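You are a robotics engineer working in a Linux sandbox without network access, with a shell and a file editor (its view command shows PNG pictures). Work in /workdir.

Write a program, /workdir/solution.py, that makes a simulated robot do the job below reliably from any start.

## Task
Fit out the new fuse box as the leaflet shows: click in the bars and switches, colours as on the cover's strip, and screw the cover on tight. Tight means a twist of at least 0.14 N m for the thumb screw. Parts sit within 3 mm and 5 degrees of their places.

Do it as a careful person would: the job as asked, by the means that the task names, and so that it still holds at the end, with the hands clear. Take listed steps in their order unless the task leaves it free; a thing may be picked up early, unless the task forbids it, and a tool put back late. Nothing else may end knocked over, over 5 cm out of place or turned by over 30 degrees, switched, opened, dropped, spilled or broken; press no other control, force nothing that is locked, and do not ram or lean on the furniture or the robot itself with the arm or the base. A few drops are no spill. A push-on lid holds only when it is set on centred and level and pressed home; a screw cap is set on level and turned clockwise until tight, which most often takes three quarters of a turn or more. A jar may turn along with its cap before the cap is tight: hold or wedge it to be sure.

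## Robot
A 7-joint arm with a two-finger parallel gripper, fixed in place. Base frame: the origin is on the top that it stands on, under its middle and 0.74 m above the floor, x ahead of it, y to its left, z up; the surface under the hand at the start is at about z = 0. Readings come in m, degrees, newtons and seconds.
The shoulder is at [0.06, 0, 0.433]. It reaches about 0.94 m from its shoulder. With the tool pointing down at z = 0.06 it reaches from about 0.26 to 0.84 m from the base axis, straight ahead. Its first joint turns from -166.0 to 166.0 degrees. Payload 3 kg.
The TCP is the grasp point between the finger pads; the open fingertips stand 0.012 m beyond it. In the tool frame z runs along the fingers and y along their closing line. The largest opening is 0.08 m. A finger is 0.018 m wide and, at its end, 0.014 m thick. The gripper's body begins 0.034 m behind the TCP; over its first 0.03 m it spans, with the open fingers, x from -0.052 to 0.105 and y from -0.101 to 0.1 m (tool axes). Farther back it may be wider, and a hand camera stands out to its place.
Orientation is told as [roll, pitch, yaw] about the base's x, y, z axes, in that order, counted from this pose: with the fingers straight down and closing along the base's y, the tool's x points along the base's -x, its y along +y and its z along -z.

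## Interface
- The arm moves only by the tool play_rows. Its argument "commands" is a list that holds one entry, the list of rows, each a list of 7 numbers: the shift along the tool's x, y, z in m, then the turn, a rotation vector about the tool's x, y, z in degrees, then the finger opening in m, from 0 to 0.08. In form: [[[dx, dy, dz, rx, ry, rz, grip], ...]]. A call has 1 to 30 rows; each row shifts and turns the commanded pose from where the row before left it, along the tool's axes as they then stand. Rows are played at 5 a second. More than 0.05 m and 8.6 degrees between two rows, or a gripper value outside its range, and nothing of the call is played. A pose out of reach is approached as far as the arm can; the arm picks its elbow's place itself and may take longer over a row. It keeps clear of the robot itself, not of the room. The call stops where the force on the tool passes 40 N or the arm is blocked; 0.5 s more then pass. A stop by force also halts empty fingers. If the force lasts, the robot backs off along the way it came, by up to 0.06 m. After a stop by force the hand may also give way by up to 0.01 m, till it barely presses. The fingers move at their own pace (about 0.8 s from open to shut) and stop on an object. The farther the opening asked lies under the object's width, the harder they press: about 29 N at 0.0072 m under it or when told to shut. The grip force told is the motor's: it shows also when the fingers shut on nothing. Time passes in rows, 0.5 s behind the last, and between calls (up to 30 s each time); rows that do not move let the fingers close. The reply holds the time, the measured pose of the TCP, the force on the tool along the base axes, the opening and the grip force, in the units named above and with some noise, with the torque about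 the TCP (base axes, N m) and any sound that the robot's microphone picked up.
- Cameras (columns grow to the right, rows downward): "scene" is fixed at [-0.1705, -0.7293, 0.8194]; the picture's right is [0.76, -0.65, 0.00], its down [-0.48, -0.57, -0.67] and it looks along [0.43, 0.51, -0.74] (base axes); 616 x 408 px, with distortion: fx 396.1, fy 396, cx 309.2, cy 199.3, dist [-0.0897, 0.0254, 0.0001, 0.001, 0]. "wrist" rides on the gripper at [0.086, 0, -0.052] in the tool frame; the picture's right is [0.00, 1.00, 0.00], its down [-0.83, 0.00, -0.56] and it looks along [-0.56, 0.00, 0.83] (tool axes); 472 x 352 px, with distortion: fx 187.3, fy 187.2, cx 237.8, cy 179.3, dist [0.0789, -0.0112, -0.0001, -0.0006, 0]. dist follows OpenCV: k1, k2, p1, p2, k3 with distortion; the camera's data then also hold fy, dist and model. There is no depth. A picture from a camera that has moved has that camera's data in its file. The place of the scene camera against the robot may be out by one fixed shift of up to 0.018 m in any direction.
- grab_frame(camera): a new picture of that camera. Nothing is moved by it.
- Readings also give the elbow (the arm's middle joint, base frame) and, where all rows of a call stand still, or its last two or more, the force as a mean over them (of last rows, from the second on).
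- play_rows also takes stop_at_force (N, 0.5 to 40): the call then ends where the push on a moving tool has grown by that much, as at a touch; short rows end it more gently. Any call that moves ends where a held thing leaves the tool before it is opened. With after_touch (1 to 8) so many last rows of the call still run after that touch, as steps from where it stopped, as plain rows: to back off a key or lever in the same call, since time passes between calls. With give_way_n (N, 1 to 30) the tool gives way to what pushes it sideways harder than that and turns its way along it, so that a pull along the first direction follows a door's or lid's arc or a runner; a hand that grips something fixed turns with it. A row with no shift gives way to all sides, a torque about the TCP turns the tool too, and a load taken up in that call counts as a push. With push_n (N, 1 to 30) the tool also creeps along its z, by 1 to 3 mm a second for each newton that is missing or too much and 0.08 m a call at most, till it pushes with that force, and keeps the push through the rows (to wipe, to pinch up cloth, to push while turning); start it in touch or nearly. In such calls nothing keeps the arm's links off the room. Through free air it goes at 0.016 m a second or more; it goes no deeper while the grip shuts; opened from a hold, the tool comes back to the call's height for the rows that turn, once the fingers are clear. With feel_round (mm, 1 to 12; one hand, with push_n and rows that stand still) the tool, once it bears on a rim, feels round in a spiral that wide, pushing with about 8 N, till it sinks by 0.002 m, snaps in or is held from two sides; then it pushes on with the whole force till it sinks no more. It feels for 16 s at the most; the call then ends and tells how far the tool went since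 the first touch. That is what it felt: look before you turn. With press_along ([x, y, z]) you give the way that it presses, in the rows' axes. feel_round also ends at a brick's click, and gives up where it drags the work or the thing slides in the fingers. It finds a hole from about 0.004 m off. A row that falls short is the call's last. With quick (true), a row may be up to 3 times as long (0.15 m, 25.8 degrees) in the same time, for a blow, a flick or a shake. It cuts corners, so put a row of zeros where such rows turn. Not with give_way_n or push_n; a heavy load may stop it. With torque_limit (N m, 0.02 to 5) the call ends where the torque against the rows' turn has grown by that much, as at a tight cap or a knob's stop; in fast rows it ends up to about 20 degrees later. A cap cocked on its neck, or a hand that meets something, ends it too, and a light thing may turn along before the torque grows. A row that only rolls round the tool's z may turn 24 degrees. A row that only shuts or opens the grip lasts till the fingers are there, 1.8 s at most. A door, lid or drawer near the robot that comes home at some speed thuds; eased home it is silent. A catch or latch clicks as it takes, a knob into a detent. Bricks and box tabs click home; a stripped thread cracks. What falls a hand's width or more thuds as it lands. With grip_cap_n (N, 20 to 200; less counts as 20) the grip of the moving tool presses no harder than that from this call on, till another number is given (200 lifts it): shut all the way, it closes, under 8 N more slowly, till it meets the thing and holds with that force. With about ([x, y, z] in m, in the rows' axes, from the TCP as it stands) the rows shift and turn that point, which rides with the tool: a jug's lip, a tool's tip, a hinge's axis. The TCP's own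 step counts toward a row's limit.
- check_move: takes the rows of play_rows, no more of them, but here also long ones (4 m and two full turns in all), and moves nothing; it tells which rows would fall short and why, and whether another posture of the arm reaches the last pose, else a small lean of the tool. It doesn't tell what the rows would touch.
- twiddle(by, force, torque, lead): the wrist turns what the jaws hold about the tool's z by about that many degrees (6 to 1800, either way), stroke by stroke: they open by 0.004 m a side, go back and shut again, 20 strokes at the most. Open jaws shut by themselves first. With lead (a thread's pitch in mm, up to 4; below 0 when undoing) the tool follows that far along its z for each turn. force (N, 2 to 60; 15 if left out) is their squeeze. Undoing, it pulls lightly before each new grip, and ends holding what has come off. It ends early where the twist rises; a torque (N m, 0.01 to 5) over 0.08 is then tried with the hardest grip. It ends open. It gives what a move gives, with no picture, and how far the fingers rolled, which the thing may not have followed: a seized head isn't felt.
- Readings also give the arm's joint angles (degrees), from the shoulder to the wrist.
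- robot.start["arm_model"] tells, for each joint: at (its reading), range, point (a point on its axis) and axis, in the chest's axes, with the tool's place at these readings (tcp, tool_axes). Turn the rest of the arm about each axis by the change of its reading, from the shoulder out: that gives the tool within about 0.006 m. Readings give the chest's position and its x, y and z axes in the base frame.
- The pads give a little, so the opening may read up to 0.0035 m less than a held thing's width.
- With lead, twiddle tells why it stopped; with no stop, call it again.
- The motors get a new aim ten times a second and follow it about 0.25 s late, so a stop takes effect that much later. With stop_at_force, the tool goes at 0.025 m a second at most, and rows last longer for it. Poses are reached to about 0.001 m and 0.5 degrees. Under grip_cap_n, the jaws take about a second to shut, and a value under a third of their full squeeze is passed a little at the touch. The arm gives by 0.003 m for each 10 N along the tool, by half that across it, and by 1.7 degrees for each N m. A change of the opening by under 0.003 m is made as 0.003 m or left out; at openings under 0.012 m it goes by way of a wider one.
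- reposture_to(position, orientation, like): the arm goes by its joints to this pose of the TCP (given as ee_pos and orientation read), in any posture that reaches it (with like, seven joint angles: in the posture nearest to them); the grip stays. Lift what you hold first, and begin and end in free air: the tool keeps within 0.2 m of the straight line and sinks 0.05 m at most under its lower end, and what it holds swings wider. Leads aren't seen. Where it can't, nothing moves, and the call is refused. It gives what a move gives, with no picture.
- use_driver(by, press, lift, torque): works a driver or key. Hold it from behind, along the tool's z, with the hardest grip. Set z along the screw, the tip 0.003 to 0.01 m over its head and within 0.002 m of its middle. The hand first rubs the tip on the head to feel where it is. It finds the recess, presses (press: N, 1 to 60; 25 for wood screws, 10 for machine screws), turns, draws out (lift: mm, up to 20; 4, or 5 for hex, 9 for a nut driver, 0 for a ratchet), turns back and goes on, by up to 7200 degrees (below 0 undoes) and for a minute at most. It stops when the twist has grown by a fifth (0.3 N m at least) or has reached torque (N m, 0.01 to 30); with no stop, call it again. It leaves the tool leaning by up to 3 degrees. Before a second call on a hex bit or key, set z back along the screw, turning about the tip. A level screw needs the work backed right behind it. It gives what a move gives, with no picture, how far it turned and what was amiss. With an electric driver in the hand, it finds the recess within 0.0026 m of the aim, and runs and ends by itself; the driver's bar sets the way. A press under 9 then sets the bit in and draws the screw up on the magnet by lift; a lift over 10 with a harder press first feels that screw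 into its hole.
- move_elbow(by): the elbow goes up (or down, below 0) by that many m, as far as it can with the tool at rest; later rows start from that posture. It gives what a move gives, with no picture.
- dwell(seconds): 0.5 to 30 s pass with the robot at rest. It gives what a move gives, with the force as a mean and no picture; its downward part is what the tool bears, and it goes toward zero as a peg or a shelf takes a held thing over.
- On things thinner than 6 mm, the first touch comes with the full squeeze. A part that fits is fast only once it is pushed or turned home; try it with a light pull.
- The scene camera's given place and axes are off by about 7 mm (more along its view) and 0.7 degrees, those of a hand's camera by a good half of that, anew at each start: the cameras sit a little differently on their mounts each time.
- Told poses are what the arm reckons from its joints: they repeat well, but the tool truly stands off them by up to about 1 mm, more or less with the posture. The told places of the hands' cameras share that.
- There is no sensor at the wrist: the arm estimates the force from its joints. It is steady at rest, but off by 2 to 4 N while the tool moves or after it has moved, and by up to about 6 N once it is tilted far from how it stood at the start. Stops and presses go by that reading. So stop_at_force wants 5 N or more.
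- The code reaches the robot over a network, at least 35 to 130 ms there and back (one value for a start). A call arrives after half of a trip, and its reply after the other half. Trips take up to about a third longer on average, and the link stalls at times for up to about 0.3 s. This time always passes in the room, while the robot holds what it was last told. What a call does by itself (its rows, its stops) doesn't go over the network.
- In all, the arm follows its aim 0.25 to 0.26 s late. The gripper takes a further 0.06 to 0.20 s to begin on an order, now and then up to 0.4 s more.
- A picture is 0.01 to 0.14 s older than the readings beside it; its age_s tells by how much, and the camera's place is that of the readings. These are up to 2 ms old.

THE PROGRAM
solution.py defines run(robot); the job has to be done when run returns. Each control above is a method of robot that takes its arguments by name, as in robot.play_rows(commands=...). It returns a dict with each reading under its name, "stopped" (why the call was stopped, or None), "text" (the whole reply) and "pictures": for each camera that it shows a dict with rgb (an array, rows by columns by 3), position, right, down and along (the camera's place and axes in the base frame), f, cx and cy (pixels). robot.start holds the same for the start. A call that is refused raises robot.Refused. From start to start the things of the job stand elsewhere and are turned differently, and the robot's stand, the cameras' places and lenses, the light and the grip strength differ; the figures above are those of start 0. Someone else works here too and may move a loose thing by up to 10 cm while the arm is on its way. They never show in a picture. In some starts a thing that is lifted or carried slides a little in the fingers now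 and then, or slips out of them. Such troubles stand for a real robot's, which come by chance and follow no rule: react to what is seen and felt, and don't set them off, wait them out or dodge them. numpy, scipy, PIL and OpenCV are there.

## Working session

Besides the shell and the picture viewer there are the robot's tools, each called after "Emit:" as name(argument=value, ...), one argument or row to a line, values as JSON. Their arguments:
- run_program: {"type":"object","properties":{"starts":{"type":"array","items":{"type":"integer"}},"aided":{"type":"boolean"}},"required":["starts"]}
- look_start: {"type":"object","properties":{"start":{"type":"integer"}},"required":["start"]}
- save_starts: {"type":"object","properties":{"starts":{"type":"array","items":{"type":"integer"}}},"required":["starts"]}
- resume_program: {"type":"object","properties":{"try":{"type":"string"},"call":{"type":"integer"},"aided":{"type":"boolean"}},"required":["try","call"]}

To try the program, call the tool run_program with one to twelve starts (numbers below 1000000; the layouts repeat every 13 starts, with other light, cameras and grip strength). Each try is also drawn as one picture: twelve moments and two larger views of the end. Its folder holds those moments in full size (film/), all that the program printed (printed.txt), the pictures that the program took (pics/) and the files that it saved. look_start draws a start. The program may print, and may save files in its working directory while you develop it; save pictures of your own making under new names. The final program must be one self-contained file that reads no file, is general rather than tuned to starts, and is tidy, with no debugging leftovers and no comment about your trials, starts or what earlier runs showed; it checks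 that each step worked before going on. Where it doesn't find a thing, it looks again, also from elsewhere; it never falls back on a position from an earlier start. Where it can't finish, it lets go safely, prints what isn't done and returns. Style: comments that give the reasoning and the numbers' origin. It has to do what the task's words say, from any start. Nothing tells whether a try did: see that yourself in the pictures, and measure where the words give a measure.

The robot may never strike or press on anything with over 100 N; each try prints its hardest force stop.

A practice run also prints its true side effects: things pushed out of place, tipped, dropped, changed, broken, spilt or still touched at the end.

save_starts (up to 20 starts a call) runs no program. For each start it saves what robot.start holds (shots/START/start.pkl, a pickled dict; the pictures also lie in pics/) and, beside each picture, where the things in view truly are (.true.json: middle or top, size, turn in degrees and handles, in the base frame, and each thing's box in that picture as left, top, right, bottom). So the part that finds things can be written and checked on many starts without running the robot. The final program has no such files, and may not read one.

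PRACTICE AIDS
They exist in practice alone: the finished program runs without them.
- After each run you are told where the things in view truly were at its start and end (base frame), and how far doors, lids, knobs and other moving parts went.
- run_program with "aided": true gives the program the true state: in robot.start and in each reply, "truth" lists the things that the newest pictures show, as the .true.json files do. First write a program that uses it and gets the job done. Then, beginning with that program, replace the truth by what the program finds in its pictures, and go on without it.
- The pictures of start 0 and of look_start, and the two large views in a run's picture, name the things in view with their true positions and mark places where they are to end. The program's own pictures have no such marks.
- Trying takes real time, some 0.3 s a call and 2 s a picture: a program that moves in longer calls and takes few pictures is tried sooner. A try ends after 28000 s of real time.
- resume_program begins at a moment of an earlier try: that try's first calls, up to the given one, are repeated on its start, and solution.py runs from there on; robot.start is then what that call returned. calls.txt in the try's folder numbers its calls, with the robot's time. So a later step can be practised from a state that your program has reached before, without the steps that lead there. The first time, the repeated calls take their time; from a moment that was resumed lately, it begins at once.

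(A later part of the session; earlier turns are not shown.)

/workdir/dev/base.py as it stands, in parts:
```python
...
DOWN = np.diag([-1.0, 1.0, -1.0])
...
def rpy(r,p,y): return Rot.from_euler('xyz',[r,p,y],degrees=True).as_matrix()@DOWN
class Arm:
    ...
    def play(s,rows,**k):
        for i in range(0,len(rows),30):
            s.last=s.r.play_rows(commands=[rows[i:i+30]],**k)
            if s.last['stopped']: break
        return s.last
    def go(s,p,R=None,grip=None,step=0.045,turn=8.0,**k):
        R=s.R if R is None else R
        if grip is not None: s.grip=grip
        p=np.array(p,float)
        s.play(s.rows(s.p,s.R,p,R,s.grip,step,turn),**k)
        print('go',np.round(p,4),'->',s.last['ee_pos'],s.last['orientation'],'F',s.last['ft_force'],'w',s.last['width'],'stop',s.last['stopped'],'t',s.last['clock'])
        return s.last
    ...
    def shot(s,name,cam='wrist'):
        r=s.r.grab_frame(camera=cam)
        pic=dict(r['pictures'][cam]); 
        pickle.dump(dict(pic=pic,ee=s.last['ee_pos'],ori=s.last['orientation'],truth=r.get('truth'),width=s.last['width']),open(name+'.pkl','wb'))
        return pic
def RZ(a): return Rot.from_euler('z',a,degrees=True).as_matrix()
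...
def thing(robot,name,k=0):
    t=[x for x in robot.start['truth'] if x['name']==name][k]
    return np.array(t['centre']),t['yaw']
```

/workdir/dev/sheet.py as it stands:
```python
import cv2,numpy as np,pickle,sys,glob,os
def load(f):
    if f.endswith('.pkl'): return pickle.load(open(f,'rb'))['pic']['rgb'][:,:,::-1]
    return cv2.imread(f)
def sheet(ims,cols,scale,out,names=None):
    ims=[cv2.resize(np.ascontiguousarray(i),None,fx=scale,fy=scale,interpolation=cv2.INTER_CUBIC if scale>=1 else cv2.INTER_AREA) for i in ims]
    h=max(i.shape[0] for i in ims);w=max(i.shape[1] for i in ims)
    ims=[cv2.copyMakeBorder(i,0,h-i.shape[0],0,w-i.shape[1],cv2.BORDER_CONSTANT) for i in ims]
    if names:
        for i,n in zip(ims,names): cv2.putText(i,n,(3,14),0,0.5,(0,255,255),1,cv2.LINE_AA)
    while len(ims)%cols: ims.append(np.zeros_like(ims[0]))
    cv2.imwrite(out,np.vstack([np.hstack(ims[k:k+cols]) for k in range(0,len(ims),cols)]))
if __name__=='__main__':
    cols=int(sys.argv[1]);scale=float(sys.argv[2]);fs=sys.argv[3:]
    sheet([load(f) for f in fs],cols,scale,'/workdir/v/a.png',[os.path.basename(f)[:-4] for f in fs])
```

Emit:
run_program(
  starts=[1],
)

```text
start 1: the program ran to its end; ended at 119 s after 859 calls; force stops 0; side effects: none; picture: runs/007_start1/film.png
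truly, at the start (base frame, m): back box middle [0.232, -0.077, 0.038], turned -91.0 degrees; front cover middle [0.18, 0.33, 0.025], turned -69.0 degrees; busbar middle [0.404, -0.108, 0.012], turned -86.0 degrees; earth bar middle [0.369, 0.19, 0.015], turned -126.0 degrees; neutral bar middle [0.375, 0.279, 0.015], turned -116.0 degrees; mains isolator middle [0.157, -0.307, 0.035], turned -89.0 degrees; trip unit middle [0.309, -0.297, 0.035], turned -102.0 degrees; black circuit breaker middle [0.441, -0.38, 0.035], turned -83.0 degrees; blue circuit breaker middle [0.207, -0.362, 0.035], turned -91.0 degrees; blue circuit breaker middle [0.388, -0.507, 0.035], turned -69.0 degrees; black circuit breaker middle [0.172, -0.446, 0.035], turned -82.0 degrees; yellow circuit breaker middle [0.331, -0.375, 0.035], turned -91.0 degrees; blue circuit breaker middle [0.222, -0.53, 0.035], turned -66.0 degrees; orange circuit breaker middle [0.293, -0.447, 0.035], turned -98.0 degrees; green circuit breaker middle [0.168, -0.4, 0.035], turned -85.0 degrees; thumb screw middle [0.457, -0.184, 0.023], turned -75.0 degrees
truly, at the end (base frame, m): back box middle [0.232, -0.077, 0.038], turned -91.0 degrees; front cover middle [0.18, 0.33, 0.025], turned -69.0 degrees; busbar middle [0.404, -0.108, 0.012], turned -86.0 degrees; earth bar middle [0.369, 0.19, 0.015], turned -126.0 degrees; neutral bar middle [0.375, 0.279, 0.015], turned -116.0 degrees; mains isolator middle [0.157, -0.307, 0.035], turned -89.0 degrees; trip unit middle [0.309, -0.297, 0.035], turned -102.0 degrees; black circuit breaker middle [0.441, -0.38, 0.035], turned -83.0 degrees; blue circuit breaker middle [0.207, -0.362, 0.035], turned -91.0 degrees; blue circuit breaker middle [0.388,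 -0.507, 0.035], turned -69.0 degrees; black circuit breaker middle [0.172, -0.446, 0.035], turned -82.0 degrees; yellow circuit breaker middle [0.331, -0.375, 0.035], turned -91.0 degrees; blue circuit breaker middle [0.222, -0.53, 0.035], turned -66.0 degrees; orange circuit breaker middle [0.293, -0.447, 0.035], turned -98.0 degrees; green circuit breaker middle [0.168, -0.4, 0.035], turned -85.0 degrees; thumb screw middle [0.457, -0.184, 0.023], turned -75.0 degrees
4] [0.1, 0.1, 0.0] F [1.2, 1.1, 0.6] w 0.0799 stop None t 1.6
go [ 0.4  -0.05  0.14] -> [0.4004, -0.0497, 0.14] [0.0, 0.2, 90.5] F [0.6, 1.7, -1.0] w 0.0799 stop None t 4.6
yaw 90 z 0.04
 -0.25 ........
 -0.20 ........
 -0.15 Bb......
 -0.10   B.....
 -0.05   B.....
  0.00    B....
  0.05   B.....
  0.10   J.....
  0.15   B.....
  0.20   B.....
yaw 90 z 0.085
 -0.25 ........
 -0.20 ........
 -0.15 ........
 -0.10 B.......
 -0.05   B.....
  0.00    B....
  0.05   B.....
  0.10 B.......
  0.15 B.......
  0.20 B.......
yaw 90 z 0.125
 -0.25 ........
 -0.20 ........
 -0.15 ........
 -0.10 B.......
 -0.05   B.....
  0.00   B.....
  0.05   B.....
  0.10 B.......
  0.15 ........
  0.20 ........
yaw 90 z 0.16
 -0.25 ........
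 -0.20 ........
 -0.15 jjj.....
 -0.10 jjjj....
 -0.05   Jjj...
  0.00   Jjj...
  0.05   Jjj...
  0.10 Bjjj....
  0.15 jjb.....
  0.20 ........
go [ 0.4  -0.05  0.14] -> [0.4009, -0.0507, 0.1399] [0.3, -0.3, -0.5] F [1.3, 2.8, -1.3] w 0.0799 stop None t 44.2
yaw 0 z 0.04
 -0.25 ........
 -0.20 ........
 -0.15 bb......
 -0.10   J.....
 -0.05   B.....
  0.00   J.....
  0.05   B.....
  0.10   J.....
  0.15   B.....
  0.20   B.....
yaw 0 z 0.085
 -0.25 ........
 -0.20 ........
 -0.15 ........
 -0.10 ........
 -0.05   J.....
  0.00    J....
  0.05    J....
  0.10  J......
  0.15 ........
  0.20 ........
yaw 0 z 0.125
 -0.25 ........
 -0.20 ........
 -0.15 ........
 -0.10 ........
 -0.05   J.....
  0.00    B....
  0.05   B.....
  0.10 Bj......
  0.15 ........
  0.20 ........
yaw 0 z 0.16
 -0.25 ........
 -0.20 ........
 -0.15 jjj.....
 -0.10 jjjj....
 -0.05  Jjjj...
  0.00   Jjj...
  0.05   Jjj...
  0.10 jjjj....
  0.15 jjj.....
  0.20 b.......
go [ 0.4  -0.05  0.14] -> [0.3998, -0.0497, 0.1399] [-0.3, -0.3, -90.3] F [1.8, -0.5, -2.3] w 0.0799 stop None t 83.5
yaw -90 z 0.04
 -0.25 ........
 -0.20 ........
 -0.15  B......
 -0.10   J.....
 -0.05   B.....
  0.00   J.....
  0.05   B.....
  0.10   J.....
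  0.15   B.....
  0.20   B.....
yaw -90 z 0.085
 -0.25 ........
 -0.20 ........
 -0.15 ........
 -0.10 B.......
 -0.05   J.....
  0.00   J.....
  0.05   J.....
  0.10  B......
  0.15 B.......
  0.20 B.......
yaw -90 z 0.125
 -0.25 ........
 -0.20 ........
 -0.15 ........
 -0.10 ........
 -0.05   J.....
  0.00    J....
  0.05   J.....
  0.10  J......
  0.15 ........
  0.20 ........
yaw -90 z 0.16
 -0.25 ........
 -0.20 ........
 -0.15 jjj.....
 -0.10 jjjj....
 -0.05   Jjb...
  0.00   Jjj...
  0.05   Jjj...
  0.10 Jjjj....
  0.15 jjj.....
  0.20 j.......
```

View /workdir/v/a.png

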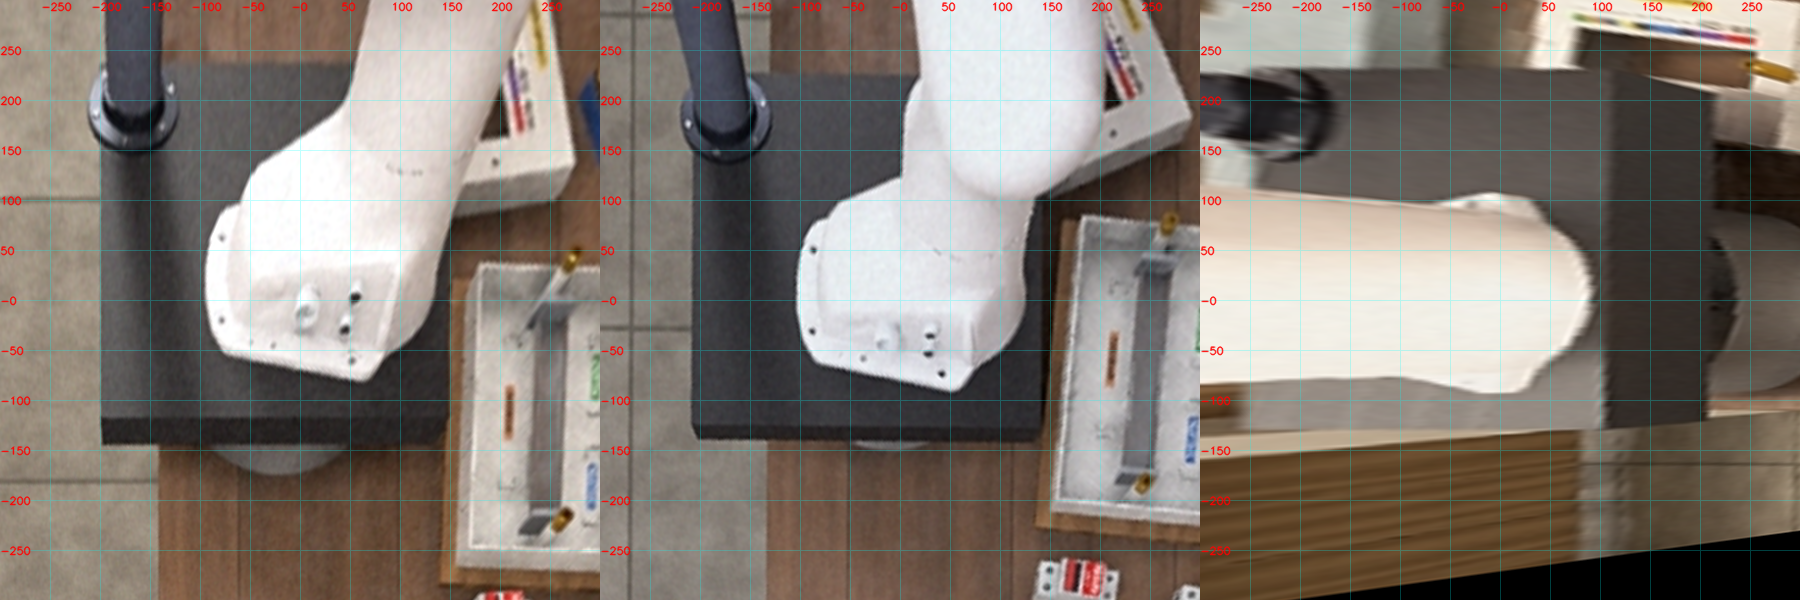

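```bash
cd /workdir
cat >> dev/base.py <<'EOF'
def say(r,tag=''):
    t=' | '.join(l for l in r['text'].split('\n') if not l.startswith(('chest','elbow','joint','stops so')))
    print('  >',tag,t.replace('the force on the tool changed by as much as was asked; the commanded pose now lies on the row\'s line, as far along as the tool got','FORCE'))
    return r
def still(a,n,**k):
    a.last=a.r.play_rows(commands=[[[0,0,0,0,0,0,a.grip]]*n],**k); return a.last
EOF
cat > dev/e6.py <<'EOF'
def run(robot):
    a=Arm(robot)
    B=RZ(5.11);o=np.array([.33814,.2508,0.0005])
    W=lambda x,y,z:o+B@np.array([x,y,z])/1000
    def tr(n):
        r=robot.grab_frame(camera='scene');print('   truth',[(t['centre'],t['yaw'],t['tilt']) for t in r['truth'] if t['name']==n])
    R=rpy(0,0,-16.55);c=np.array([.1511,.4465,0])
    a.go(c+[0,0,.15],R,.03);a.go(c+[0,0,.03],R);a.go(c+[0,0,.022],R);say(a.go(c+[0,0,.022],R,0.0))
    a.go(c+[0,0,.12]);R=rpy(0,0,5.11);a.go(W(-60,60,120),R);a.go(W(-60,60,50),R);a.go(W(-60,60,47),R)
    for i in range(3): say(still(a,1),'still')
    say(robot.dwell(seconds=1))
    say(still(a,15,push_n=8),'push8');tr('earth bar')
    say(still(a,15,push_n=20,feel_round=3),'feel');tr('earth bar')
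    say(still(a,10,push_n=28),'push28');tr('earth bar')
    for i in range(6): say(a.play([[0,0,-.002,0,0,0,0]]),'pull')
    tr('earth bar')
    a.go(a.p,None,.016);a.go(a.p+[0,0,.08]);a.shot('g3')
    # isolator
    R=rpy(0,0,-16.34);c=np.array([.58878,.13776,0])
    a.go(c+[0,0,.13],R,.06);a.go(c+[0,0,.07],R);say(a.go(c+[0,0,.058],R,stop_at_force=10));say(a.go(c+[0,0,.058],R,0.0));a.shot('g4')
    say(a.go(c+[0,0,.15]));a.shot('g5')
    R=rpy(0,0,5.11);a.go(W(89.5,0,150),R);a.go(W(89.5,0,115),R);a.go(W(89.5,0,112),R);a.shot('g6')
    say(a.go(W(89.5,0,95),R,step=.002,stop_at_force=6));
    say(still(a,15,push_n=8),'push8');tr('mains isolator')
    say(still(a,15,push_n=20,feel_round=3),'feel');tr('mains isolator')
    say(still(a,10,push_n=28),'push28');tr('mains isolator');a.shot('g7')
    for i in range(6): say(a.play([[0,0,-.002,0,0,0,0]]),'pull')
    tr('mains isolator')
    a.go(a.p,None,.06);a.go(a.p+[0,0,.08]);a.shot('g8')
    # push the box
    R=rpy(0,0,95.11)
    a.go(W(0,60,150),R,0.08);a.go(W(0,0,150),R);
    R=rpy(0,0,5.11)
    a.go(W(40,-55,150),R,0.0);a.go(W(0,-55,45),R)
    for i in range(12): say(a.play([[0,-.001,0,0,0,0,0]]*7),'shove')
    a.go(a.p+[0,0.01,.1]);a.shot('g10')
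EOF
cat dev/base.py dev/e6.py > solution.py
```

```text
(no output)
```

Emit:
run_program(
  starts=[11],
  aided=true,
)

```text
start 11: the program ran to its end; ended at 111 s after 75 calls; force stops 0; side effects: none; picture: runs/008_start11/film.png
truly, at the start (base frame, m): back box middle [0.338, 0.251, 0.038], turned 5.0 degrees; front cover middle [-0.02, 0.281, 0.025], turned -8.0 degrees; busbar middle [0.356, 0.42, 0.012], turned -7.0 degrees; earth bar middle [0.151, 0.447, 0.015], turned -17.0 degrees; neutral bar middle [0.053, 0.475, 0.015], turned -1.0 degrees; mains isolator middle [0.589, 0.138, 0.035], turned -16.0 degrees; trip unit middle [0.597, 0.274, 0.035], turned 12.0 degrees; black circuit breaker middle [0.648, 0.443, 0.035], turned 18.0 degrees; blue circuit breaker middle [0.66, 0.151, 0.035], turned -3.0 degrees; blue circuit breaker middle [0.838, 0.336, 0.035], turned 14.0 degrees; black circuit breaker middle [0.745, 0.183, 0.035], turned -15.0 degrees; yellow circuit breaker middle [0.668, 0.316, 0.035], turned -7.0 degrees; blue circuit breaker middle [0.793, 0.33, 0.035], turned 0.0 degrees; orange circuit breaker middle [0.723, 0.444, 0.035], turned -25.0 degrees; green circuit breaker middle [0.699, 0.209, 0.035], turned 0.0 degrees; thumb screw middle [0.535, 0.451, 0.023], turned 1.0 degrees
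truly, at the end (base frame, m): back box middle [0.344, 0.184, 0.038], turned 6.0 degrees; front cover middle [-0.02, 0.281, 0.025], turned -8.0 degrees; busbar middle [0.356, 0.42, 0.012], turned -7.0 degrees; earth bar middle [0.278, 0.238, 0.033], turned 6.0 degrees; neutral bar middle [0.053, 0.475, 0.015], turned -1.0 degrees; mains isolator middle [0.423, 0.193, 0.066], turned 6.0 degrees; trip unit middle [0.597, 0.274, 0.035], turned 12.0 degrees; black circuit breaker middle [0.648, 0.443, 0.035], turned 18.0 degrees; blue circuit breaker middle [0.66, 0.151, 0.035], turned -3.0 degrees; blue circuit breaker middle [0.838, 0.336, 0.035], turned 14.0 degrees; black circuit breaker middle [0.745, 0.183, 0.035], turned -15.0 degrees; yellow circuit breaker middle [0.668, 0.316, 0.035], turned -7.0 degrees; blue circuit breaker middle [0.793, 0.33, 0.035], turned 0.0 degrees; orange circuit breaker middle [0.723, 0.444, 0.035], turned -25.0 degrees; green circuit breaker middle [0.699, 0.209, 0.035], turned 0.0 degrees; thumb screw middle [0.535, 0.451, 0.023], turned 1.0 degrees
 F [-1.6, 0.3, -0.1] w 0.0 stop None t 85.1
go [0.343  0.196  0.0455] -> [0.3424, 0.1968, 0.0458] [0.0, -0.2, 5.3] F [-0.5, 0.9, 0.5] w 0.0 stop None t 86.2
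  > shove clock: 88.2 | ee_pos: [0.3433, 0.1898, 0.0456] | orientation: [0.0, -0.1, 5.3] | ft_force: [-0.7, 1.4, 0.7] | ft_torque: [-0.1, -0.04, 0.04] | width: 0.0 | grasp_force: 25.9
  > shove clock: 90.1 | ee_pos: [0.3443, 0.1828, 0.0454] | orientation: [0.0, -0.1, 5.3] | ft_force: [-1.3, 1.0, 1.1] | ft_torque: [-0.18, -0.18, -0.03] | width: 0.0 | grasp_force: 26.0
  > shove clock: 92.1 | ee_pos: [0.344, 0.1796, 0.0459] | orientation: [0.2, -0.3, 5.4] | ft_force: [-2.4, 12.1, 1.7] | ft_torque: [0.07, 0.07, -0.21] | width: 0.0 | grasp_force: 26.2
  > shove clock: 94.0 | ee_pos: [0.3446, 0.1729, 0.047] | orientation: [0.2, -0.2, 5.7] | ft_force: [-4.8, 13.2, 3.9] | ft_torque: [-0.14, -0.16, 0.0] | width: 0.0 | grasp_force: 25.5
  > shove clock: 96.0 | ee_pos: [0.3452, 0.1662, 0.0466] | orientation: [0.2, -0.3, 5.9] | ft_force: [-4.4, 15.4, 4.6] | ft_torque: [-0.13, -0.01, 0.12] | width: 0.0 | grasp_force: 25.2
  > shove clock: 97.9 | ee_pos: [0.3457, 0.16, 0.0466] | orientation: [0.2, -0.3, 5.9] | ft_force: [-4.6, 14.9, 5.3] | ft_torque: [-0.13, 0.05, 0.08] | width: 0.0 | grasp_force: 25.1
  > shove clock: 99.9 | ee_pos: [0.3466, 0.1532, 0.0465] | orientation: [0.2, -0.4, 5.9] | ft_force: [-5.1, 13.4, 4.8] | ft_torque: [-0.06, -0.17, -0.03] | width: 0.0 | grasp_force: 25.5
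  > shove clock: 101.8 | ee_pos: [0.3475, 0.1454, 0.0467] | orientation: [0.2, -0.4, 5.9] | ft_force: [-4.2, 13.0, 5.2] | ft_torque: [-0.08, -0.04, 0.09] | width: 0.0 | grasp_force: 25.6
  > shove clock: 103.8 | ee_pos: [0.3479, 0.1384, 0.0464] | orientation: [0.1, -0.3, 5.9] | ft_force: [-2.8, 12.5, -0.1] | ft_torque: [-0.03, -0.06, 0.07] | width: 0.0 | grasp_force: 25.5
  > shove clock: 105.7 | ee_pos: [0.3484, 0.1311, 0.0467] | orientation: [0.1, -0.2, 5.8] | ft_force: [-3.8, 11.2, 3.0] | ft_torque: [0.03, -0.19, 0.03] | width: 0.0 | grasp_force: 25.7
  > shove clock: 107.7 | ee_pos: [0.3489, 0.1244, 0.0468] | orientation: [0.2, -0.3, 5.9] | ft_force: [-5.3, 13.8, 6.5] | ft_torque: [-0.17, -0.07, -0.03] | width: 0.0 | grasp_force: 25.8
  > shove clock: 109.6 | ee_pos: [0.3494, 0.1183, 0.0463] | orientation: [0.2, -0.4, 6.0] | ft_force: [-4.1, 14.9, 4.9] | ft_torque: [-0.1, -0.12, 0.04] | width: 0.0 | grasp_force: 25.5
go [0.3494 0.1283 0.1463] -> [0.3507, 0.1231, 0.1447] [0.2, 0.1, 5.5] F [-0.8, 0.7, -0.7] w 0.0 stop None t 110.8
```

```bash
cd /workdir; cat runs/008_start11/printed.txt | head -58 | sed 's/ee_pos: //; s/orientation: //; s/ft_force/F/; s/ft_torque/T/; s/grasp_force/g/; s/clock: //'| cut -c1-360
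```

```text
go [0.1511 0.4465 0.15  ] -> [0.1506, 0.447, 0.1503] [0.1, -0.2, -16.4] F [-1.4, 0.9, 0.5] w 0.03 stop None t 2.4
go [0.1511 0.4465 0.03  ] -> [0.1507, 0.4459, 0.0293] [-0.2, 0.0, -16.9] F [0.1, 1.0, 1.2] w 0.03 stop None t 3.6
go [0.1511 0.4465 0.022 ] -> [0.1513, 0.4471, 0.0229] [-0.1, 0.0, -16.3] F [-0.8, 1.3, 1.4] w 0.03 stop None t 4.3
go [0.1511 0.4465 0.022 ] -> [0.1508, 0.4459, 0.0219] [-0.1, 0.0, -16.3] F [-0.5, 1.1, 1.0] w 0.0113 stop None t 5.6
  >  5.6 | [0.1508, 0.4459, 0.0219] | [-0.1, 0.0, -16.3] | F: [-0.5, 1.1, 1.0] | T: [-0.05, -0.09, 0.18] | width: 0.0113 | g: 32.9
go [0.1511 0.4465 0.12  ] -> [0.1522, 0.4455, 0.1199] [0.2, 0.0, -16.8] F [-0.6, 1.0, -0.3] w 0.0113 stop None t 6.9
go [0.273  0.3052 0.1205] -> [0.272, 0.3055, 0.1197] [0.2, 0.3, 5.4] F [-0.4, 1.5, -0.7] w 0.0113 stop None t 8.4
go [0.273  0.3052 0.0505] -> [0.2746, 0.306, 0.0513] [-0.1, 0.0, 4.8] F [-0.7, 0.4, 1.1] w 0.0113 stop None t 9.4
go [0.273  0.3052 0.0475] -> [0.2728, 0.3054, 0.0468] [-0.2, 0.0, 5.3] F [0.4, 1.7, 0.8] w 0.0113 stop None t 10.1
  > still 11.0 | [0.2727, 0.3054, 0.0468] | [-0.2, 0.0, 5.3] | F: [0.1, 1.5, 0.8] | mean force: [0.18, 1.56, 0.83] | T: [-0.11, -0.01, 0.02] | width: 0.0113 | g: 33.3
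  > still 11.7 | [0.2727, 0.3054, 0.0468] | [-0.2, 0.0, 5.3] | F: [0.2, 1.4, 0.9] | mean force: [0.18, 1.56, 0.83] | T: [-0.11, 0.02, 0.02] | width: 0.0113 | g: 32.3
  > still 12.5 | [0.2727, 0.3054, 0.0468] | [-0.2, 0.0, 5.3] | F: [0.4, 1.6, 0.7] | mean force: [0.18, 1.53, 0.84] | T: [-0.12, 0.03, 0.03] | width: 0.0113 | g: 33.0
  >  14.0 | [0.2727, 0.3053, 0.0468] | [-0.2, 0.0, 5.3] | F: [0.1, 1.4, 0.8] | mean force: [0.17, 1.51, 0.85] | T: [-0.11, 0.01, 0.03] | width: 0.0113 | g: 33.1
  > push8 17.6 | [0.2729, 0.3054, 0.04] | [-0.1, 0.0, 5.3] | F: [-1.8, -1.0, 7.9] | mean force: [-1.02, -0.02, 5.17] | T: [0.04, -0.11, 0.05] | width: 0.0113 | g: 32.6 | heard: snap
   truth [([0.273, 0.305, 0.033], 5.0, 0)]
  > feel 24.5 | [0.2739, 0.305, 0.04] | [0.0, -0.1, 4.9] | F: [-0.5, -0.2, 2.6] | mean force: [-2.1, 0.09, 9.48] | T: [0.04, -0.09, -0.14] | width: 0.0113 | g: 33.5 | the tool went since the first touch: [0.0011, -0.0002, -0.0001] | stopped in row 15: it sank and bears again, or is held from two sides; the commanded pose is now the measured one
   truth [([0.274, 0.305, 0.033], 5.0, 0)]
  > push28 27.1 | [0.2739, 0.305, 0.0399] | [0.0, -0.1, 4.9] | F: [-4.2, -5.8, 27.5] | mean force: [-4.04, -5.46, 25.87] | T: [-0.04, -0.02, -0.12] | width: 0.0113 | g: 33.3
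   truth [([0.274, 0.305, 0.033], 5.0, 0)]
  > pull 27.9 | [0.2739, 0.305, 0.0399] | [0.0, -0.1, 4.9] | F: [-3.1, -4.4, 20.9] | T: [-0.04, -0.02, -0.05] | width: 0.0113 | g: 32.9
  > pull 28.7 | [0.2739, 0.305, 0.0399] | [0.0, -0.1, 5.0] | F: [-2.4, -3.6, 17.5] | T: [-0.03, -0.01, -0.05] | width: 0.0113 | g: 33.1
  > pull 29.4 | [0.2739, 0.305, 0.0399] | [0.0, -0.1, 5.0] | F: [-1.5, -2.0, 11.2] | T: [0.01, -0.03, -0.05] | width: 0.0113 | g: 32.5
  > pull 30.2 | [0.2739, 0.305, 0.0399] | [0.0, -0.1, 5.0] | F: [-0.9, -1.2, 5.6] | T: [0.04, -0.04, -0.04] | width: 0.0113 | g: 32.7
  > pull 30.9 | [0.2739, 0.305, 0.0399] | [0.0, -0.1, 5.0] | F: [0.0, 0.6, -1.4] | T: [0.06, -0.09, -0.01] | width: 0.0113 | g: 32.9
  > pull 31.7 | [0.2739, 0.3049, 0.0399] | [0.0, -0.1, 5.0] | F: [0.4, 1.1, -8.7] | T: [0.08, -0.08, -0.03] | width: 0.0113 | g: 32.9
   truth [([0.274, 0.305, 0.033], 5.0, 0)]
go [0.2739 0.3049 0.0399] -> [0.2742, 0.3049, 0.0407] [0.1, -0.1, 4.9] F [-0.3, -1.8, 3.1] w 0.016 stop None t 33.1
go [0.2742 0.3049 0.1207] -> [0.2736, 0.3053, 0.1227] [0.0, -0.2, 5.0] F [-0.9, 1.3, 0.3] w 0.0163 stop None t 34.0
go [0.5888 0.1378 0.13  ] -> [0.5883, 0.1382, 0.1304] [-0.2, 0.0, -16.3] F [-1.1, -0.8, 0.4] w 0.0598 stop None t 37.0
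go [0.5888 0.1378 0.07  ] -> [0.5889, 0.1368, 0.0697] [0.2, 0.1, -16.3] F [-1.1, 0.6, 0.4] w 0.0598 stop None t 38.7
go [0.5888 0.1378 0.058 ] -> [0.5891, 0.1381, 0.0575] [0.2, 0.1, -16.3] F [-1.0, 1.6, 1.4] w 0.0598 stop None t 39.7
  >  39.7 | [0.5891, 0.1381, 0.0575] | [0.2, 0.1, -16.3] | F: [-1.0, 1.6, 1.4] | T: [0.01, -0.01, 0.06] | width: 0.0598 | g: 0.2
go [0.5888 0.1378 0.058 ] -> [0.5888, 0.1377, 0.058] [-0.3, -0.2, -16.6] F [-0.2, 0.8, 1.2] w 0.0448 stop None t 41.0
  >  41.0 | [0.5888, 0.1377, 0.058] | [-0.3, -0.2, -16.6] | F: [-0.2, 0.8, 1.2] | T: [-0.01, 0.21, -0.04] | width: 0.0448 | g: 33.1
go [0.5888 0.1378 0.15  ] -> [0.5881, 0.1376, 0.1505] [-0.3, -0.1, -16.6] F [-1.3, 1.1, -1.9] w 0.0448 stop None t 42.2
  >  42.2 | [0.5881, 0.1376, 0.1505] | [-0.3, -0.1, -16.6] | F: [-1.3, 1.1, -1.9] | T: [-0.04, -0.1, -0.01] | width: 0.0448 | g: 33.3
go [0.4273 0.2588 0.1505] -> [0.4275, 0.2596, 0.1506] [0.1, 0.1, 4.9] F [-0.6, -0.1, -2.6] w 0.0448 stop None t 43.9
go [0.4273 0.2588 0.1155] -> [0.4284, 0.2578, 0.1154] [0.0, 0.1, 5.4] F [-0.9, 0.4, -2.3] w 0.0448 stop None t 44.8
go [0.4273 0.2588 0.1125] -> [0.4271, 0.2587, 0.1127] [-0.1, -0.4, 4.9] F [-0.7, 1.5, -1.6] w 0.0448 stop None t 45.5
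go [0.4273 0.2588 0.0955] -> [0.4272, 0.2593, 0.0958] [0.0, 0.2, 5.3] F [-0.7, -5.1, 1.6] w 0.0448 stop stopped in row 9: the force on the tool changed by as much as was asked; the commanded pose now lies on the row's line, as far along as the tool got t 48.3
  >  48.3 | [0.4272, 0.2593, 0.0958] | [0.0, 0.2, 5.3] | F: [-0.7, -5.1, 1.6] | T: [-0.45, -0.19, 0.09] | width: 0.0448 | g: 32.8 | stopped in row 9: FORCE
  > push8 51.8 | [0.4274, 0.259, 0.0934] | [-0.1, 0.1, 5.3] | F: [-1.2, -0.9, 4.7] | mean force: [-1.27, -0.42, 4.69] | T: [-0.18, -0.03, -0.01] | width: 0.0448 | g: 33.2
   truth [([0.428, 0.259, 0.07], 6.0, 0)]
  > feel 68.6 | [0.4211, 0.2576, 0.0888] | [0.8, 0.3, 6.0] | F: [-4.5, 1.9, 9.3] | mean force: [-1.42, 0.43, 7.09] | T: [-0.07, -0.29, 0.01] | width: 0.0448 | g: 33.1 | the tool went since the first touch: [-0.0064, -0.0012, -0.0044]
   truth [([0.421, 0.258, 0.066], 6.0, 1)]
  > push28 71.2 | [0.4214, 0.2581, 0.0885] | [0.5, 0.2, 5.9] | F: [-8.8, 0.3, 24.5] | mean force: [-9.4, 2.04, 24.53] | T: [-0.36, -0.29, -0.01] | width: 0.0448 | g: 33.2
   truth [([0.422, 0.258, 0.066], 6.0, 0)]
  > pull 72.1 | [0.4217, 0.2581, 0.0881] | [0.6, 0.1, 5.9] | F: [-7.3, 3.0, 19.6] | T: [-0.38, -0.13, -0.17] | width: 0.0448 | g: 33.5
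  > pull 72.8 | [0.4218, 0.258, 0.0882] | [0.7, 0.2, 5.9] | F: [-6.0, 3.6, 14.6] | T: [-0.29, -0.15, -0.14] | width: 0.0448 | g: 33.2
  > pull 73.6 | [0.4217, 0.2579, 0.0882] | [0.9, 0.1, 5.9] | F: [-2.4, 3.1, 8.7] | T: [-0.19, -0.17, -0.08] | width: 0.0448 | g: 32.8
  > pull 74.3 | [0.4219, 0.2577, 0.0883] | [1.1, 0.2, 5.9] | F: [-2.3, 4.8, 3.7] | T: [-0.05, -0.15, -0.11] | width: 0.0448 | g: 32.5
  > pull 75.1 | [0.421, 0.2574, 0.0886] | [1.2, 0.3, 5.8] | F: [-1.0, 5.4, -2.0] | T: [0.2, -0.15, -0.15] | width: 0.0448 | g: 33.2
  > pull 75.8 | [0.421, 0.2574, 0.0888] | [1.2, 0.5, 5.9] | F: [-1.7, 5.1, -3.0] | T: [0.22, -0.09, -0.15] | width: 0.0448 | g: 33.3
   truth [([0.421, 0.258, 0.067], 6.0, 1)]
go [0.421  0.2574 0.0888] -> [0.4208, 0.2573, 0.0887] [1.2, 0.5, 5.8] F [-1.4, 1.3, 0.3] w 0.0598 stop None t 77.2
go [0.4208 0.2573 0.1687] -> [0.4219, 0.2561, 0.1705] [0.8, 0.7, 5.8] F [-1.1, 0.4, 0.7] w 0.0598 stop None t 78.2
go [0.3328 0.3106 0.1505] -> [0.3327, 0.3106, 0.1503] [-0.2, 0.3, 95.2] F [-0.5, -0.3, 1.4] w 0.0798 stop None t 81.2
go [0.3381 0.2508 0.1505] -> [0.3379, 0.2508, 0.1506] [0.1, -0.3, 95.1] F [-1.0, 0.8, 0.7] w 0.0798 stop None t 82.1
```

```bash
cd /workdir
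cat > dev/e7.py <<'EOF'
def run(robot):
    a=Arm(robot)
    B=RZ(5.11);o=np.array([.33814,.2508,0.0005])
    W=lambda x,y,z:o+B@np.array([x,y,z])/1000
    def inb(p): return np.round((np.array(p)-o)@B*1000,1)
    def tr(n):
        r=robot.grab_frame(camera='scene');print('   truth',[(inb(t['centre']),t['yaw'],t['tilt']) for t in r['truth'] if t['name'] in (n,'back box')])
    def s2(r,tag): print('  ',tag,inb(r['ee_pos']),r['orientation'],r['ft_force'],r.get('heard'),r['stopped'] and r['stopped'][:40],r['clock'])
    a.go([.42,.26,.15],rpy(0,0,0));p0=a.p;c=np.zeros(3)
    for d,n in [((0,0,.01),1),((0,0,.01),1),((0,0,.002),1),((0,0,.002),1),((0,0,.0005),10),((.0005,0,0),1),((.0005,0,0),1),((.0003,0,0),1),((-.0005,0,0),1),((-.0005,0,0),1),((0,.0003,0),1),((0,.0003,0),1),((0,-.0005,0),1),((0,0,.001),5),((0,0,.001),5),((0,0,.001),5),((0,0,-.044),1),((0,0,.04),1),((0,0,-.04),1),((0,0,.04),1)]:
        a.play([[*d,0,0,0,.06]]*n);c+=DOWN@np.array(d)*n;print(d,n,np.round((a.p-p0-c)*1000,1),a.last['orientation'])
    for nm,k,x,dy in (('mains isolator',0,88,0),('trip unit',0,51.5,0),('blue circuit breaker',0,23,1.0),('green circuit breaker',0,-63,-1.5),('yellow circuit breaker',0,-99,0)):
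        c,y=thing(robot,nm,k);c[2]=0
        R=rpy(0,0,y)
        a.go(a.p*[1,1,0]+[0,0,.17]);a.go(c+[0,0,.17],R,.06);a.go(c+[0,0,.07],R);a.go(c+[0,0,.058],R);a.go(c+[0,0,.058],R,0.0)
        a.go(c+[0,0,.17]);a.shot('h'+nm[:3])
        R=rpy(0,0,5.11);a.go(W(x,dy,170),R);a.go(W(x,dy,115),R);a.shot('i'+nm[:3])
        s2(a.go(W(x,dy,98),R,step=.003,stop_at_force=6),'down')
        for f in (6,10,14,18,22,26):
            s2(still(a,7,push_n=f),f)
            if a.last.get('heard'): break
        tr(nm);a.shot('j'+nm[:3])
        s2(still(a,7,push_n=1),'relax')
        a.go(a.p,None,.06);a.go(a.p+[0,0,.08]);tr(nm)
EOF
cat dev/base.py dev/e7.py > solution.py
```

```text
(no output)
```

Emit:
run_program(
  starts=[11],
  aided=true,
)

```text
start 11: the program ran to its end; ended at 159 s after 132 calls; force stops 0; side effects: none; picture: runs/009_start11/film.png
truly, at the start (base frame, m): back box middle [0.338, 0.251, 0.038], turned 5.0 degrees; front cover middle [-0.02, 0.281, 0.025], turned -8.0 degrees; busbar middle [0.356, 0.42, 0.012], turned -7.0 degrees; earth bar middle [0.151, 0.447, 0.015], turned -17.0 degrees; neutral bar middle [0.053, 0.475, 0.015], turned -1.0 degrees; mains isolator middle [0.589, 0.138, 0.035], turned -16.0 degrees; trip unit middle [0.597, 0.274, 0.035], turned 12.0 degrees; black circuit breaker middle [0.648, 0.443, 0.035], turned 18.0 degrees; blue circuit breaker middle [0.66, 0.151, 0.035], turned -3.0 degrees; blue circuit breaker middle [0.838, 0.336, 0.035], turned 14.0 degrees; black circuit breaker middle [0.745, 0.183, 0.035], turned -15.0 degrees; yellow circuit breaker middle [0.668, 0.316, 0.035], turned -7.0 degrees; blue circuit breaker middle [0.793, 0.33, 0.035], turned 0.0 degrees; orange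 circuit breaker middle [0.723, 0.444, 0.035], turned -25.0 degrees; green circuit breaker middle [0.699, 0.209, 0.035], turned 0.0 degrees; thumb screw middle [0.535, 0.451, 0.023], turned 1.0 degrees
truly, at the end (base frame, m): back box middle [0.338, 0.251, 0.038], turned 5.0 degrees; front cover middle [-0.02, 0.281, 0.025], turned -8.0 degrees; busbar middle [0.356, 0.42, 0.012], turned -7.0 degrees; earth bar middle [0.151, 0.447, 0.015], turned -17.0 degrees; neutral bar middle [0.053, 0.475, 0.015], turned -1.0 degrees; mains isolator middle [0.426, 0.259, 0.066], turned 5.0 degrees; trip unit middle [0.389, 0.255, 0.066], turned 5.0 degrees; black circuit breaker middle [0.648, 0.443, 0.035], turned 18.0 degrees; blue circuit breaker middle [0.362, 0.253, 0.066], turned 5.0 degrees; blue circuit breaker middle [0.838, 0.336, 0.035], turned 14.0 degrees; black circuit breaker middle [0.745, 0.183, 0.035], turned -15.0 degrees; yellow circuit breaker middle [0.239, 0.242, 0.066], turned 5.0 degrees; blue circuit breaker middle [0.793, 0.33, 0.035], turned 0.0 degrees; orange circuit breaker middle [0.723, 0.444, 0.035], turned -25.0 degrees; green circuit breaker middle [0.276, 0.245, 0.066], turned 5.0 degrees; thumb screw middle [0.535, 0.451, 0.023], turned 1.0 degrees
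, (array([-62.4,  -0.2,  65.5]), 5.0, 0)]
   relax [-62.9  -0.2  87. ] [0.3, -0.1, 5.0] [0.4, 4.8, 0.2] None None 127.2
go [0.2755 0.245  0.0875] -> [0.2754, 0.245, 0.0875] [0.3, -0.1, 5.0] F [-0.5, 0.5, 1.1] w 0.0598 stop None t 129.0
go [0.2754 0.245  0.1675] -> [0.2755, 0.2443, 0.167] [-0.1, 0.1, 5.0] F [-1.0, 0.2, 0.9] w 0.0598 stop None t 129.9
   truth [(array([-0.1,  0.2, 37.5]), 5.0, 0), (array([-62.4,  -0.2,  65.5]), 5.0, 0)]
go [0.2755 0.2443 0.17  ] -> [0.2751, 0.2443, 0.1705] [-0.1, 0.1, 5.1] F [-1.3, 1.3, 0.4] w 0.0598 stop None t 130.7
go [0.668 0.316 0.17 ] -> [0.6688, 0.3154, 0.1691] [0.0, 0.1, -7.0] F [-1.3, 0.9, 0.9] w 0.0598 stop None t 133.2
go [0.668 0.316 0.07 ] -> [0.6675, 0.3164, 0.0703] [0.0, 0.0, -7.0] F [-1.3, 1.1, 0.6] w 0.0598 stop None t 134.5
go [0.668 0.316 0.058] -> [0.6683, 0.3159, 0.0578] [0.1, 0.0, -7.0] F [-0.5, 0.9, 0.9] w 0.0598 stop None t 135.3
go [0.668 0.316 0.058] -> [0.6681, 0.3161, 0.0578] [0.1, 0.0, -7.0] F [-0.7, 1.2, 0.8] w 0.0448 stop None t 137.0
go [0.668 0.316 0.17 ] -> [0.6674, 0.316, 0.1697] [0.0, 0.1, -7.0] F [-1.0, 1.2, -0.1] w 0.0448 stop None t 138.2
go [0.2395 0.242  0.1705] -> [0.2391, 0.2419, 0.1704] [-0.4, -0.3, 5.2] F [-0.2, 0.3, 0.0] w 0.0445 stop None t 140.9
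go [0.2395 0.242  0.1155] -> [0.2399, 0.243, 0.1158] [0.4, 0.2, 5.0] F [-0.9, 0.6, 0.2] w 0.0445 stop None t 141.8
go [0.2395 0.242  0.0985] -> [0.2394, 0.242, 0.0977] [-0.3, 0.0, 5.1] F [-1.5, 1.0, 0.0] w 0.0445 stop None t 143.6
   down [-99.1   0.   97.2] [-0.3, 0.0, 5.1] [-1.5, 1.0, 0.0] None None 143.6
   6 [-99.2   0.1  92. ] [-0.1, 0.0, 5.1] [-0.9, 2.0, 3.1] None None 145.6
   10 [-99.2   0.1  92. ] [-0.1, 0.0, 5.1] [-1.1, 0.7, 8.5] None None 147.5
   14 [-99.2   0.1  92. ] [0.0, 0.0, 5.1] [-2.3, -1.2, 14.9] None None 149.5
   18 [-99.1   0.1  92. ] [0.0, 0.0, 5.1] [-2.7, -2.8, 17.1] None None 151.4
   22 [-99.1   0.2  91.9] [0.0, 0.0, 5.1] [-3.6, -3.6, 19.1] None None 153.4
   26 [-99.    0.2  91.8] [0.1, -0.1, 5.1] [-4.1, 1.8, 16.4] None None 155.3
   truth [(array([-0.1,  0.2, 37.5]), 5.0, 0), (array([-99.5,   0.1,  65.5]), 5.0, 0)]
   relax [-99.1   0.4  91.9] [-0.2, 0.0, 5.1] [-1.8, 1.2, -0.4] None None 157.4
go [0.2394 0.2424 0.0924] -> [0.2393, 0.2421, 0.0922] [-0.2, 0.0, 5.1] F [-1.6, 0.5, 0.6] w 0.0596 stop None t 158.3
go [0.2393 0.2421 0.1722] -> [0.2392, 0.2412, 0.1718] [-0.2, 0.1, 5.1] F [-0.7, 1.3, 0.7] w 0.0596 stop None t 159.4
   truth [(array([-0.1,  0.2, 37.5]), 5.0, 0), (array([-99.5,   0.1,  65.5]), 5.0, 0)]
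```

```bash
cd /workdir; grep -v '^go' runs/009_start11/printed.txt | cut -c1-200; python3 dev/sheet.py 4 1 runs/009_start11/{i,j}{mai,tri,blu,gre}.pkl
```

```text
(0, 0, 0.01) 1 [-0.2  0.6  0.3] [0.0, 0.0, -0.1]
(0, 0, 0.01) 1 [-0.4  0.   0.3] [0.0, 0.0, -0.1]
(0, 0, 0.002) 1 [-0.5  0.1  0.2] [0.0, 0.0, -0.1]
(0, 0, 0.002) 1 [-0.5  0.  -0.4] [0.0, 0.0, -0.1]
(0, 0, 0.0005) 10 [-0.5 -0.2  0.3] [0.0, 0.0, -0.1]
(0.0005, 0, 0) 1 [-0.  -0.3  0.3] [0.0, 0.0, -0.1]
(0.0005, 0, 0) 1 [-0.6  0.4  0.3] [0.0, 0.0, -0.1]
(0.0003, 0, 0) 1 [-0.3  0.4  0.4] [0.0, 0.0, -0.1]
(-0.0005, 0, 0) 1 [-0.8  0.4  0.3] [0.0, 0.0, -0.1]
(-0.0005, 0, 0) 1 [-0.5  0.   0.2] [0.0, 0.0, -0.1]
(0, 0.0003, 0) 1 [-0.7 -0.1  0.3] [0.0, 0.0, -0.1]
(0, 0.0003, 0) 1 [-0.1  0.5  0.2] [0.0, 0.0, -0.1]
(0, -0.0005, 0) 1 [-0.8 -0.2  0.3] [0.0, 0.0, -0.1]
(0, 0, 0.001) 5 [-0.5  0.1 -0.1] [0.0, 0.0, -0.1]
(0, 0, 0.001) 5 [-0.3  0.8  0.1] [0.0, 0.0, -0.1]
(0, 0, 0.001) 5 [-0.1  0.6 -0. ] [0.0, 0.0, -0.1]
(0, 0, -0.044) 1 [-1.2 -0.2 -0.2] [0.0, 0.0, -0.1]
(0, 0, 0.04) 1 [-0.   0.4  0.3] [0.0, 0.1, -0.1]
(0, 0, -0.04) 1 [-0.6  0.2 -0.5] [0.0, 0.0, -0.1]
(0, 0, 0.04) 1 [-0.7  0.7  0.2] [0.0, 0.0, -0.1]
   down [87.7  0.3 99.2] [-0.1, -0.1, 5.3] [0.1, 1.1, -0.8] None None 34.4
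   6 [88.3  0.4 92.3] [-0.1, 0.0, 5.3] [-1.0, 1.1, -1.0] None None 36.3
   10 [88.5  0.5 88.3] [0.0, -0.1, 5.3] [0.0, -1.7, 5.7] snap None 38.2
   truth [(array([-0.1,  0.2, 37.5]), 5.0, 0), (array([88.2,  0.3, 65.5]), 5.0, 0)]
   relax [88.3  0.3 88.5] [0.1, -0.2, 5.4] [0.2, 3.0, -2.5] None None 40.3
   truth [(array([-0.1,  0.2, 37.5]), 5.0, 0), (array([88.2,  0.3, 65.5]), 5.0, 0)]
   down [51.8 -0.7 98.5] [0.0, 0.0, 5.1] [-1.8, 1.1, -2.2] None None 55.1
   6 [51.1 -0.  88.5] [0.1, -0.1, 5.1] [-2.4, 1.3, 2.9] None None 57.1
   10 [51.2  0.1 88.4] [-0.1, -0.2, 5.1] [-3.9, -0.1, 9.4] None None 59.0
   14 [51.3  0.1 88.5] [0.0, -0.2, 5.1] [-3.8, 1.1, 10.7] None None 61.0
   18 [51.3  0.3 88.4] [-0.1, -0.3, 5.1] [-3.7, 0.9, 15.5] None None 62.9
   22 [51.9  0.5 88.3] [0.1, -0.4, 5.1] [-6.6, -2.1, 24.0] None None 64.9
   26 [52.3  0.5 88. ] [0.2, -0.4, 5.1] [-5.7, -0.7, 23.3] snap None 66.8
   truth [(array([-0.1,  0.2, 37.5]), 5.0, 0), (array([53.1,  0.5, 65.5]), 5.0, 0)]
   relax [51.  -0.  88.1] [0.5, -0.1, 5.1] [-0.1, 3.7, -1.3] pop None 68.9
   truth [(array([-0.1,  0.2, 37.5]), 5.0, 0), (array([51. , -0.3, 65.5]), 5.0, 0)]
   down [22.9  0.2 97.9] [-0.2, -0.1, 4.8] [-2.0, -0.3, -0.3] None None 83.0
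   6 [23.3  0.7 88.6] [-0.2, -0.1, 4.8] [-2.0, 0.2, 0.0] None None 85.0
   10 [23.5  0.7 88.5] [-0.1, 0.1, 4.8] [-3.8, -1.9, 9.7] None None 86.9
   14 [23.7  0.7 88.5] [0.0, 0.1, 4.9] [-4.2, -2.0, 12.4] None None 88.8
   18 [23.8  0.7 88.4] [0.0, 0.0, 4.9] [-5.5, -2.5, 14.4] None None 90.8
   22 [23.9  0.6 88.2] [0.0, -0.1, 4.9] [-5.7, -4.2, 20.3] None None 92.8
   26 [24.   0.6 88. ] [-0.1, -0.2, 4.9] [-8.8, -3.2, 26.0] None None 94.7
   truth [(array([-0.1,  0.2, 37.5]), 5.0, 0), (array([25. ,  1. , 65.5]), 5.0, 0), (array([505.5,  40.3,  34.5]), 14.0, 0), (array([460.1,  38.4,  34.5]), 0.0, 0)]
   relax [23.2  0.6 88.3] [-0.2, -0.1, 4.8] [-0.7, 0.9, 0.0] None None 96.8
   truth [(array([-0.1,  0.2, 37.5]), 5.0, 0), (array([24. ,  0.1, 65.5]), 5.0, 0), (array([505.5,  40.3,  34.5]), 14.0, 0), (array([460.1,  38.4,  34.5]), 0.0, 0)]
   down [-63.1  -1.5  97.6] [-0.3, -0.1, 5.3] [-0.6, 0.9, 0.3] None None 113.5
   6 [-63.3  -0.7  92.1] [0.0, -0.2, 5.2] [-0.9, 2.2, 1.5] None None 115.4
   10 [-62.9   0.3  87.8] [0.1, -0.1, 5.3] [-1.3, 2.5, 9.9] None None 117.3
   14 [-62.8   0.4  87.8] [0.1, -0.1, 5.3] [-2.1, 3.8, 11.3] None None 119.3
   18 [-62.8   0.3  87.7] [0.1, -0.3, 5.3] [-0.5, 1.0, 21.9] None None 121.2
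   22 [-62.5   0.4  87.5] [0.3, -0.1, 4.9] [-2.4, 5.1, 18.3] None None 123.2
   26 [-62.7   0.1  87. ] [0.2, -0.3, 4.9] [-3.4, 0.1, 25.9] None None 125.1
   truth [(array([-0.1,  0.2, 37.5]), 5.0, 0), (array([-62.4,  -0.2,  65.5]), 5.0, 0)]
   relax [-62.9  -0.2  87. ] [0.3, -0.1, 5.0] [0.4, 4.8, 0.2] None None 127.2
   truth [(array([-0.1,  0.2, 37.5]), 5.0, 0), (array([-62.4,  -0.2,  65.5]), 5.0, 0)]
   down [-99.1   0.   97.2] [-0.3, 0.0, 5.1] [-1.5, 1.0, 0.0] None None 143.6
   6 [-99.2   0.1  92. ] [-0.1, 0.0, 5.1] [-0.9, 2.0, 3.1] None None 145.6
   10 [-99.2   0.1  92. ] [-0.1, 0.0, 5.1] [-1.1, 0.7, 8.5] None None 147.5
   14 [-99.2   0.1  92. ] [0.0, 0.0, 5.1] [-2.3, -1.2, 14.9] None None 149.5
   18 [-99.1   0.1  92. ] [0.0, 0.0, 5.1] [-2.7, -2.8, 17.1] None None 151.4
   22 [-99.1   0.2  91.9] [0.0, 0.0, 5.1] [-3.6, -3.6, 19.1] None None 153.4
   26 [-99.    0.2  91.8] [0.1, -0.1, 5.1] [-4.1, 1.8, 16.4] None None 155.3
   truth [(array([-0.1,  0.2, 37.5]), 5.0, 0), (array([-99.5,   0.1,  65.5]), 5.0, 0)]
   relax [-99.1   0.4  91.9] [-0.2, 0.0, 5.1] [-1.8, 1.2, -0.4] None None 157.4
   truth [(array([-0.1,  0.2, 37.5]), 5.0, 0), (array([-99.5,   0.1,  65.5]), 5.0, 0)]
```

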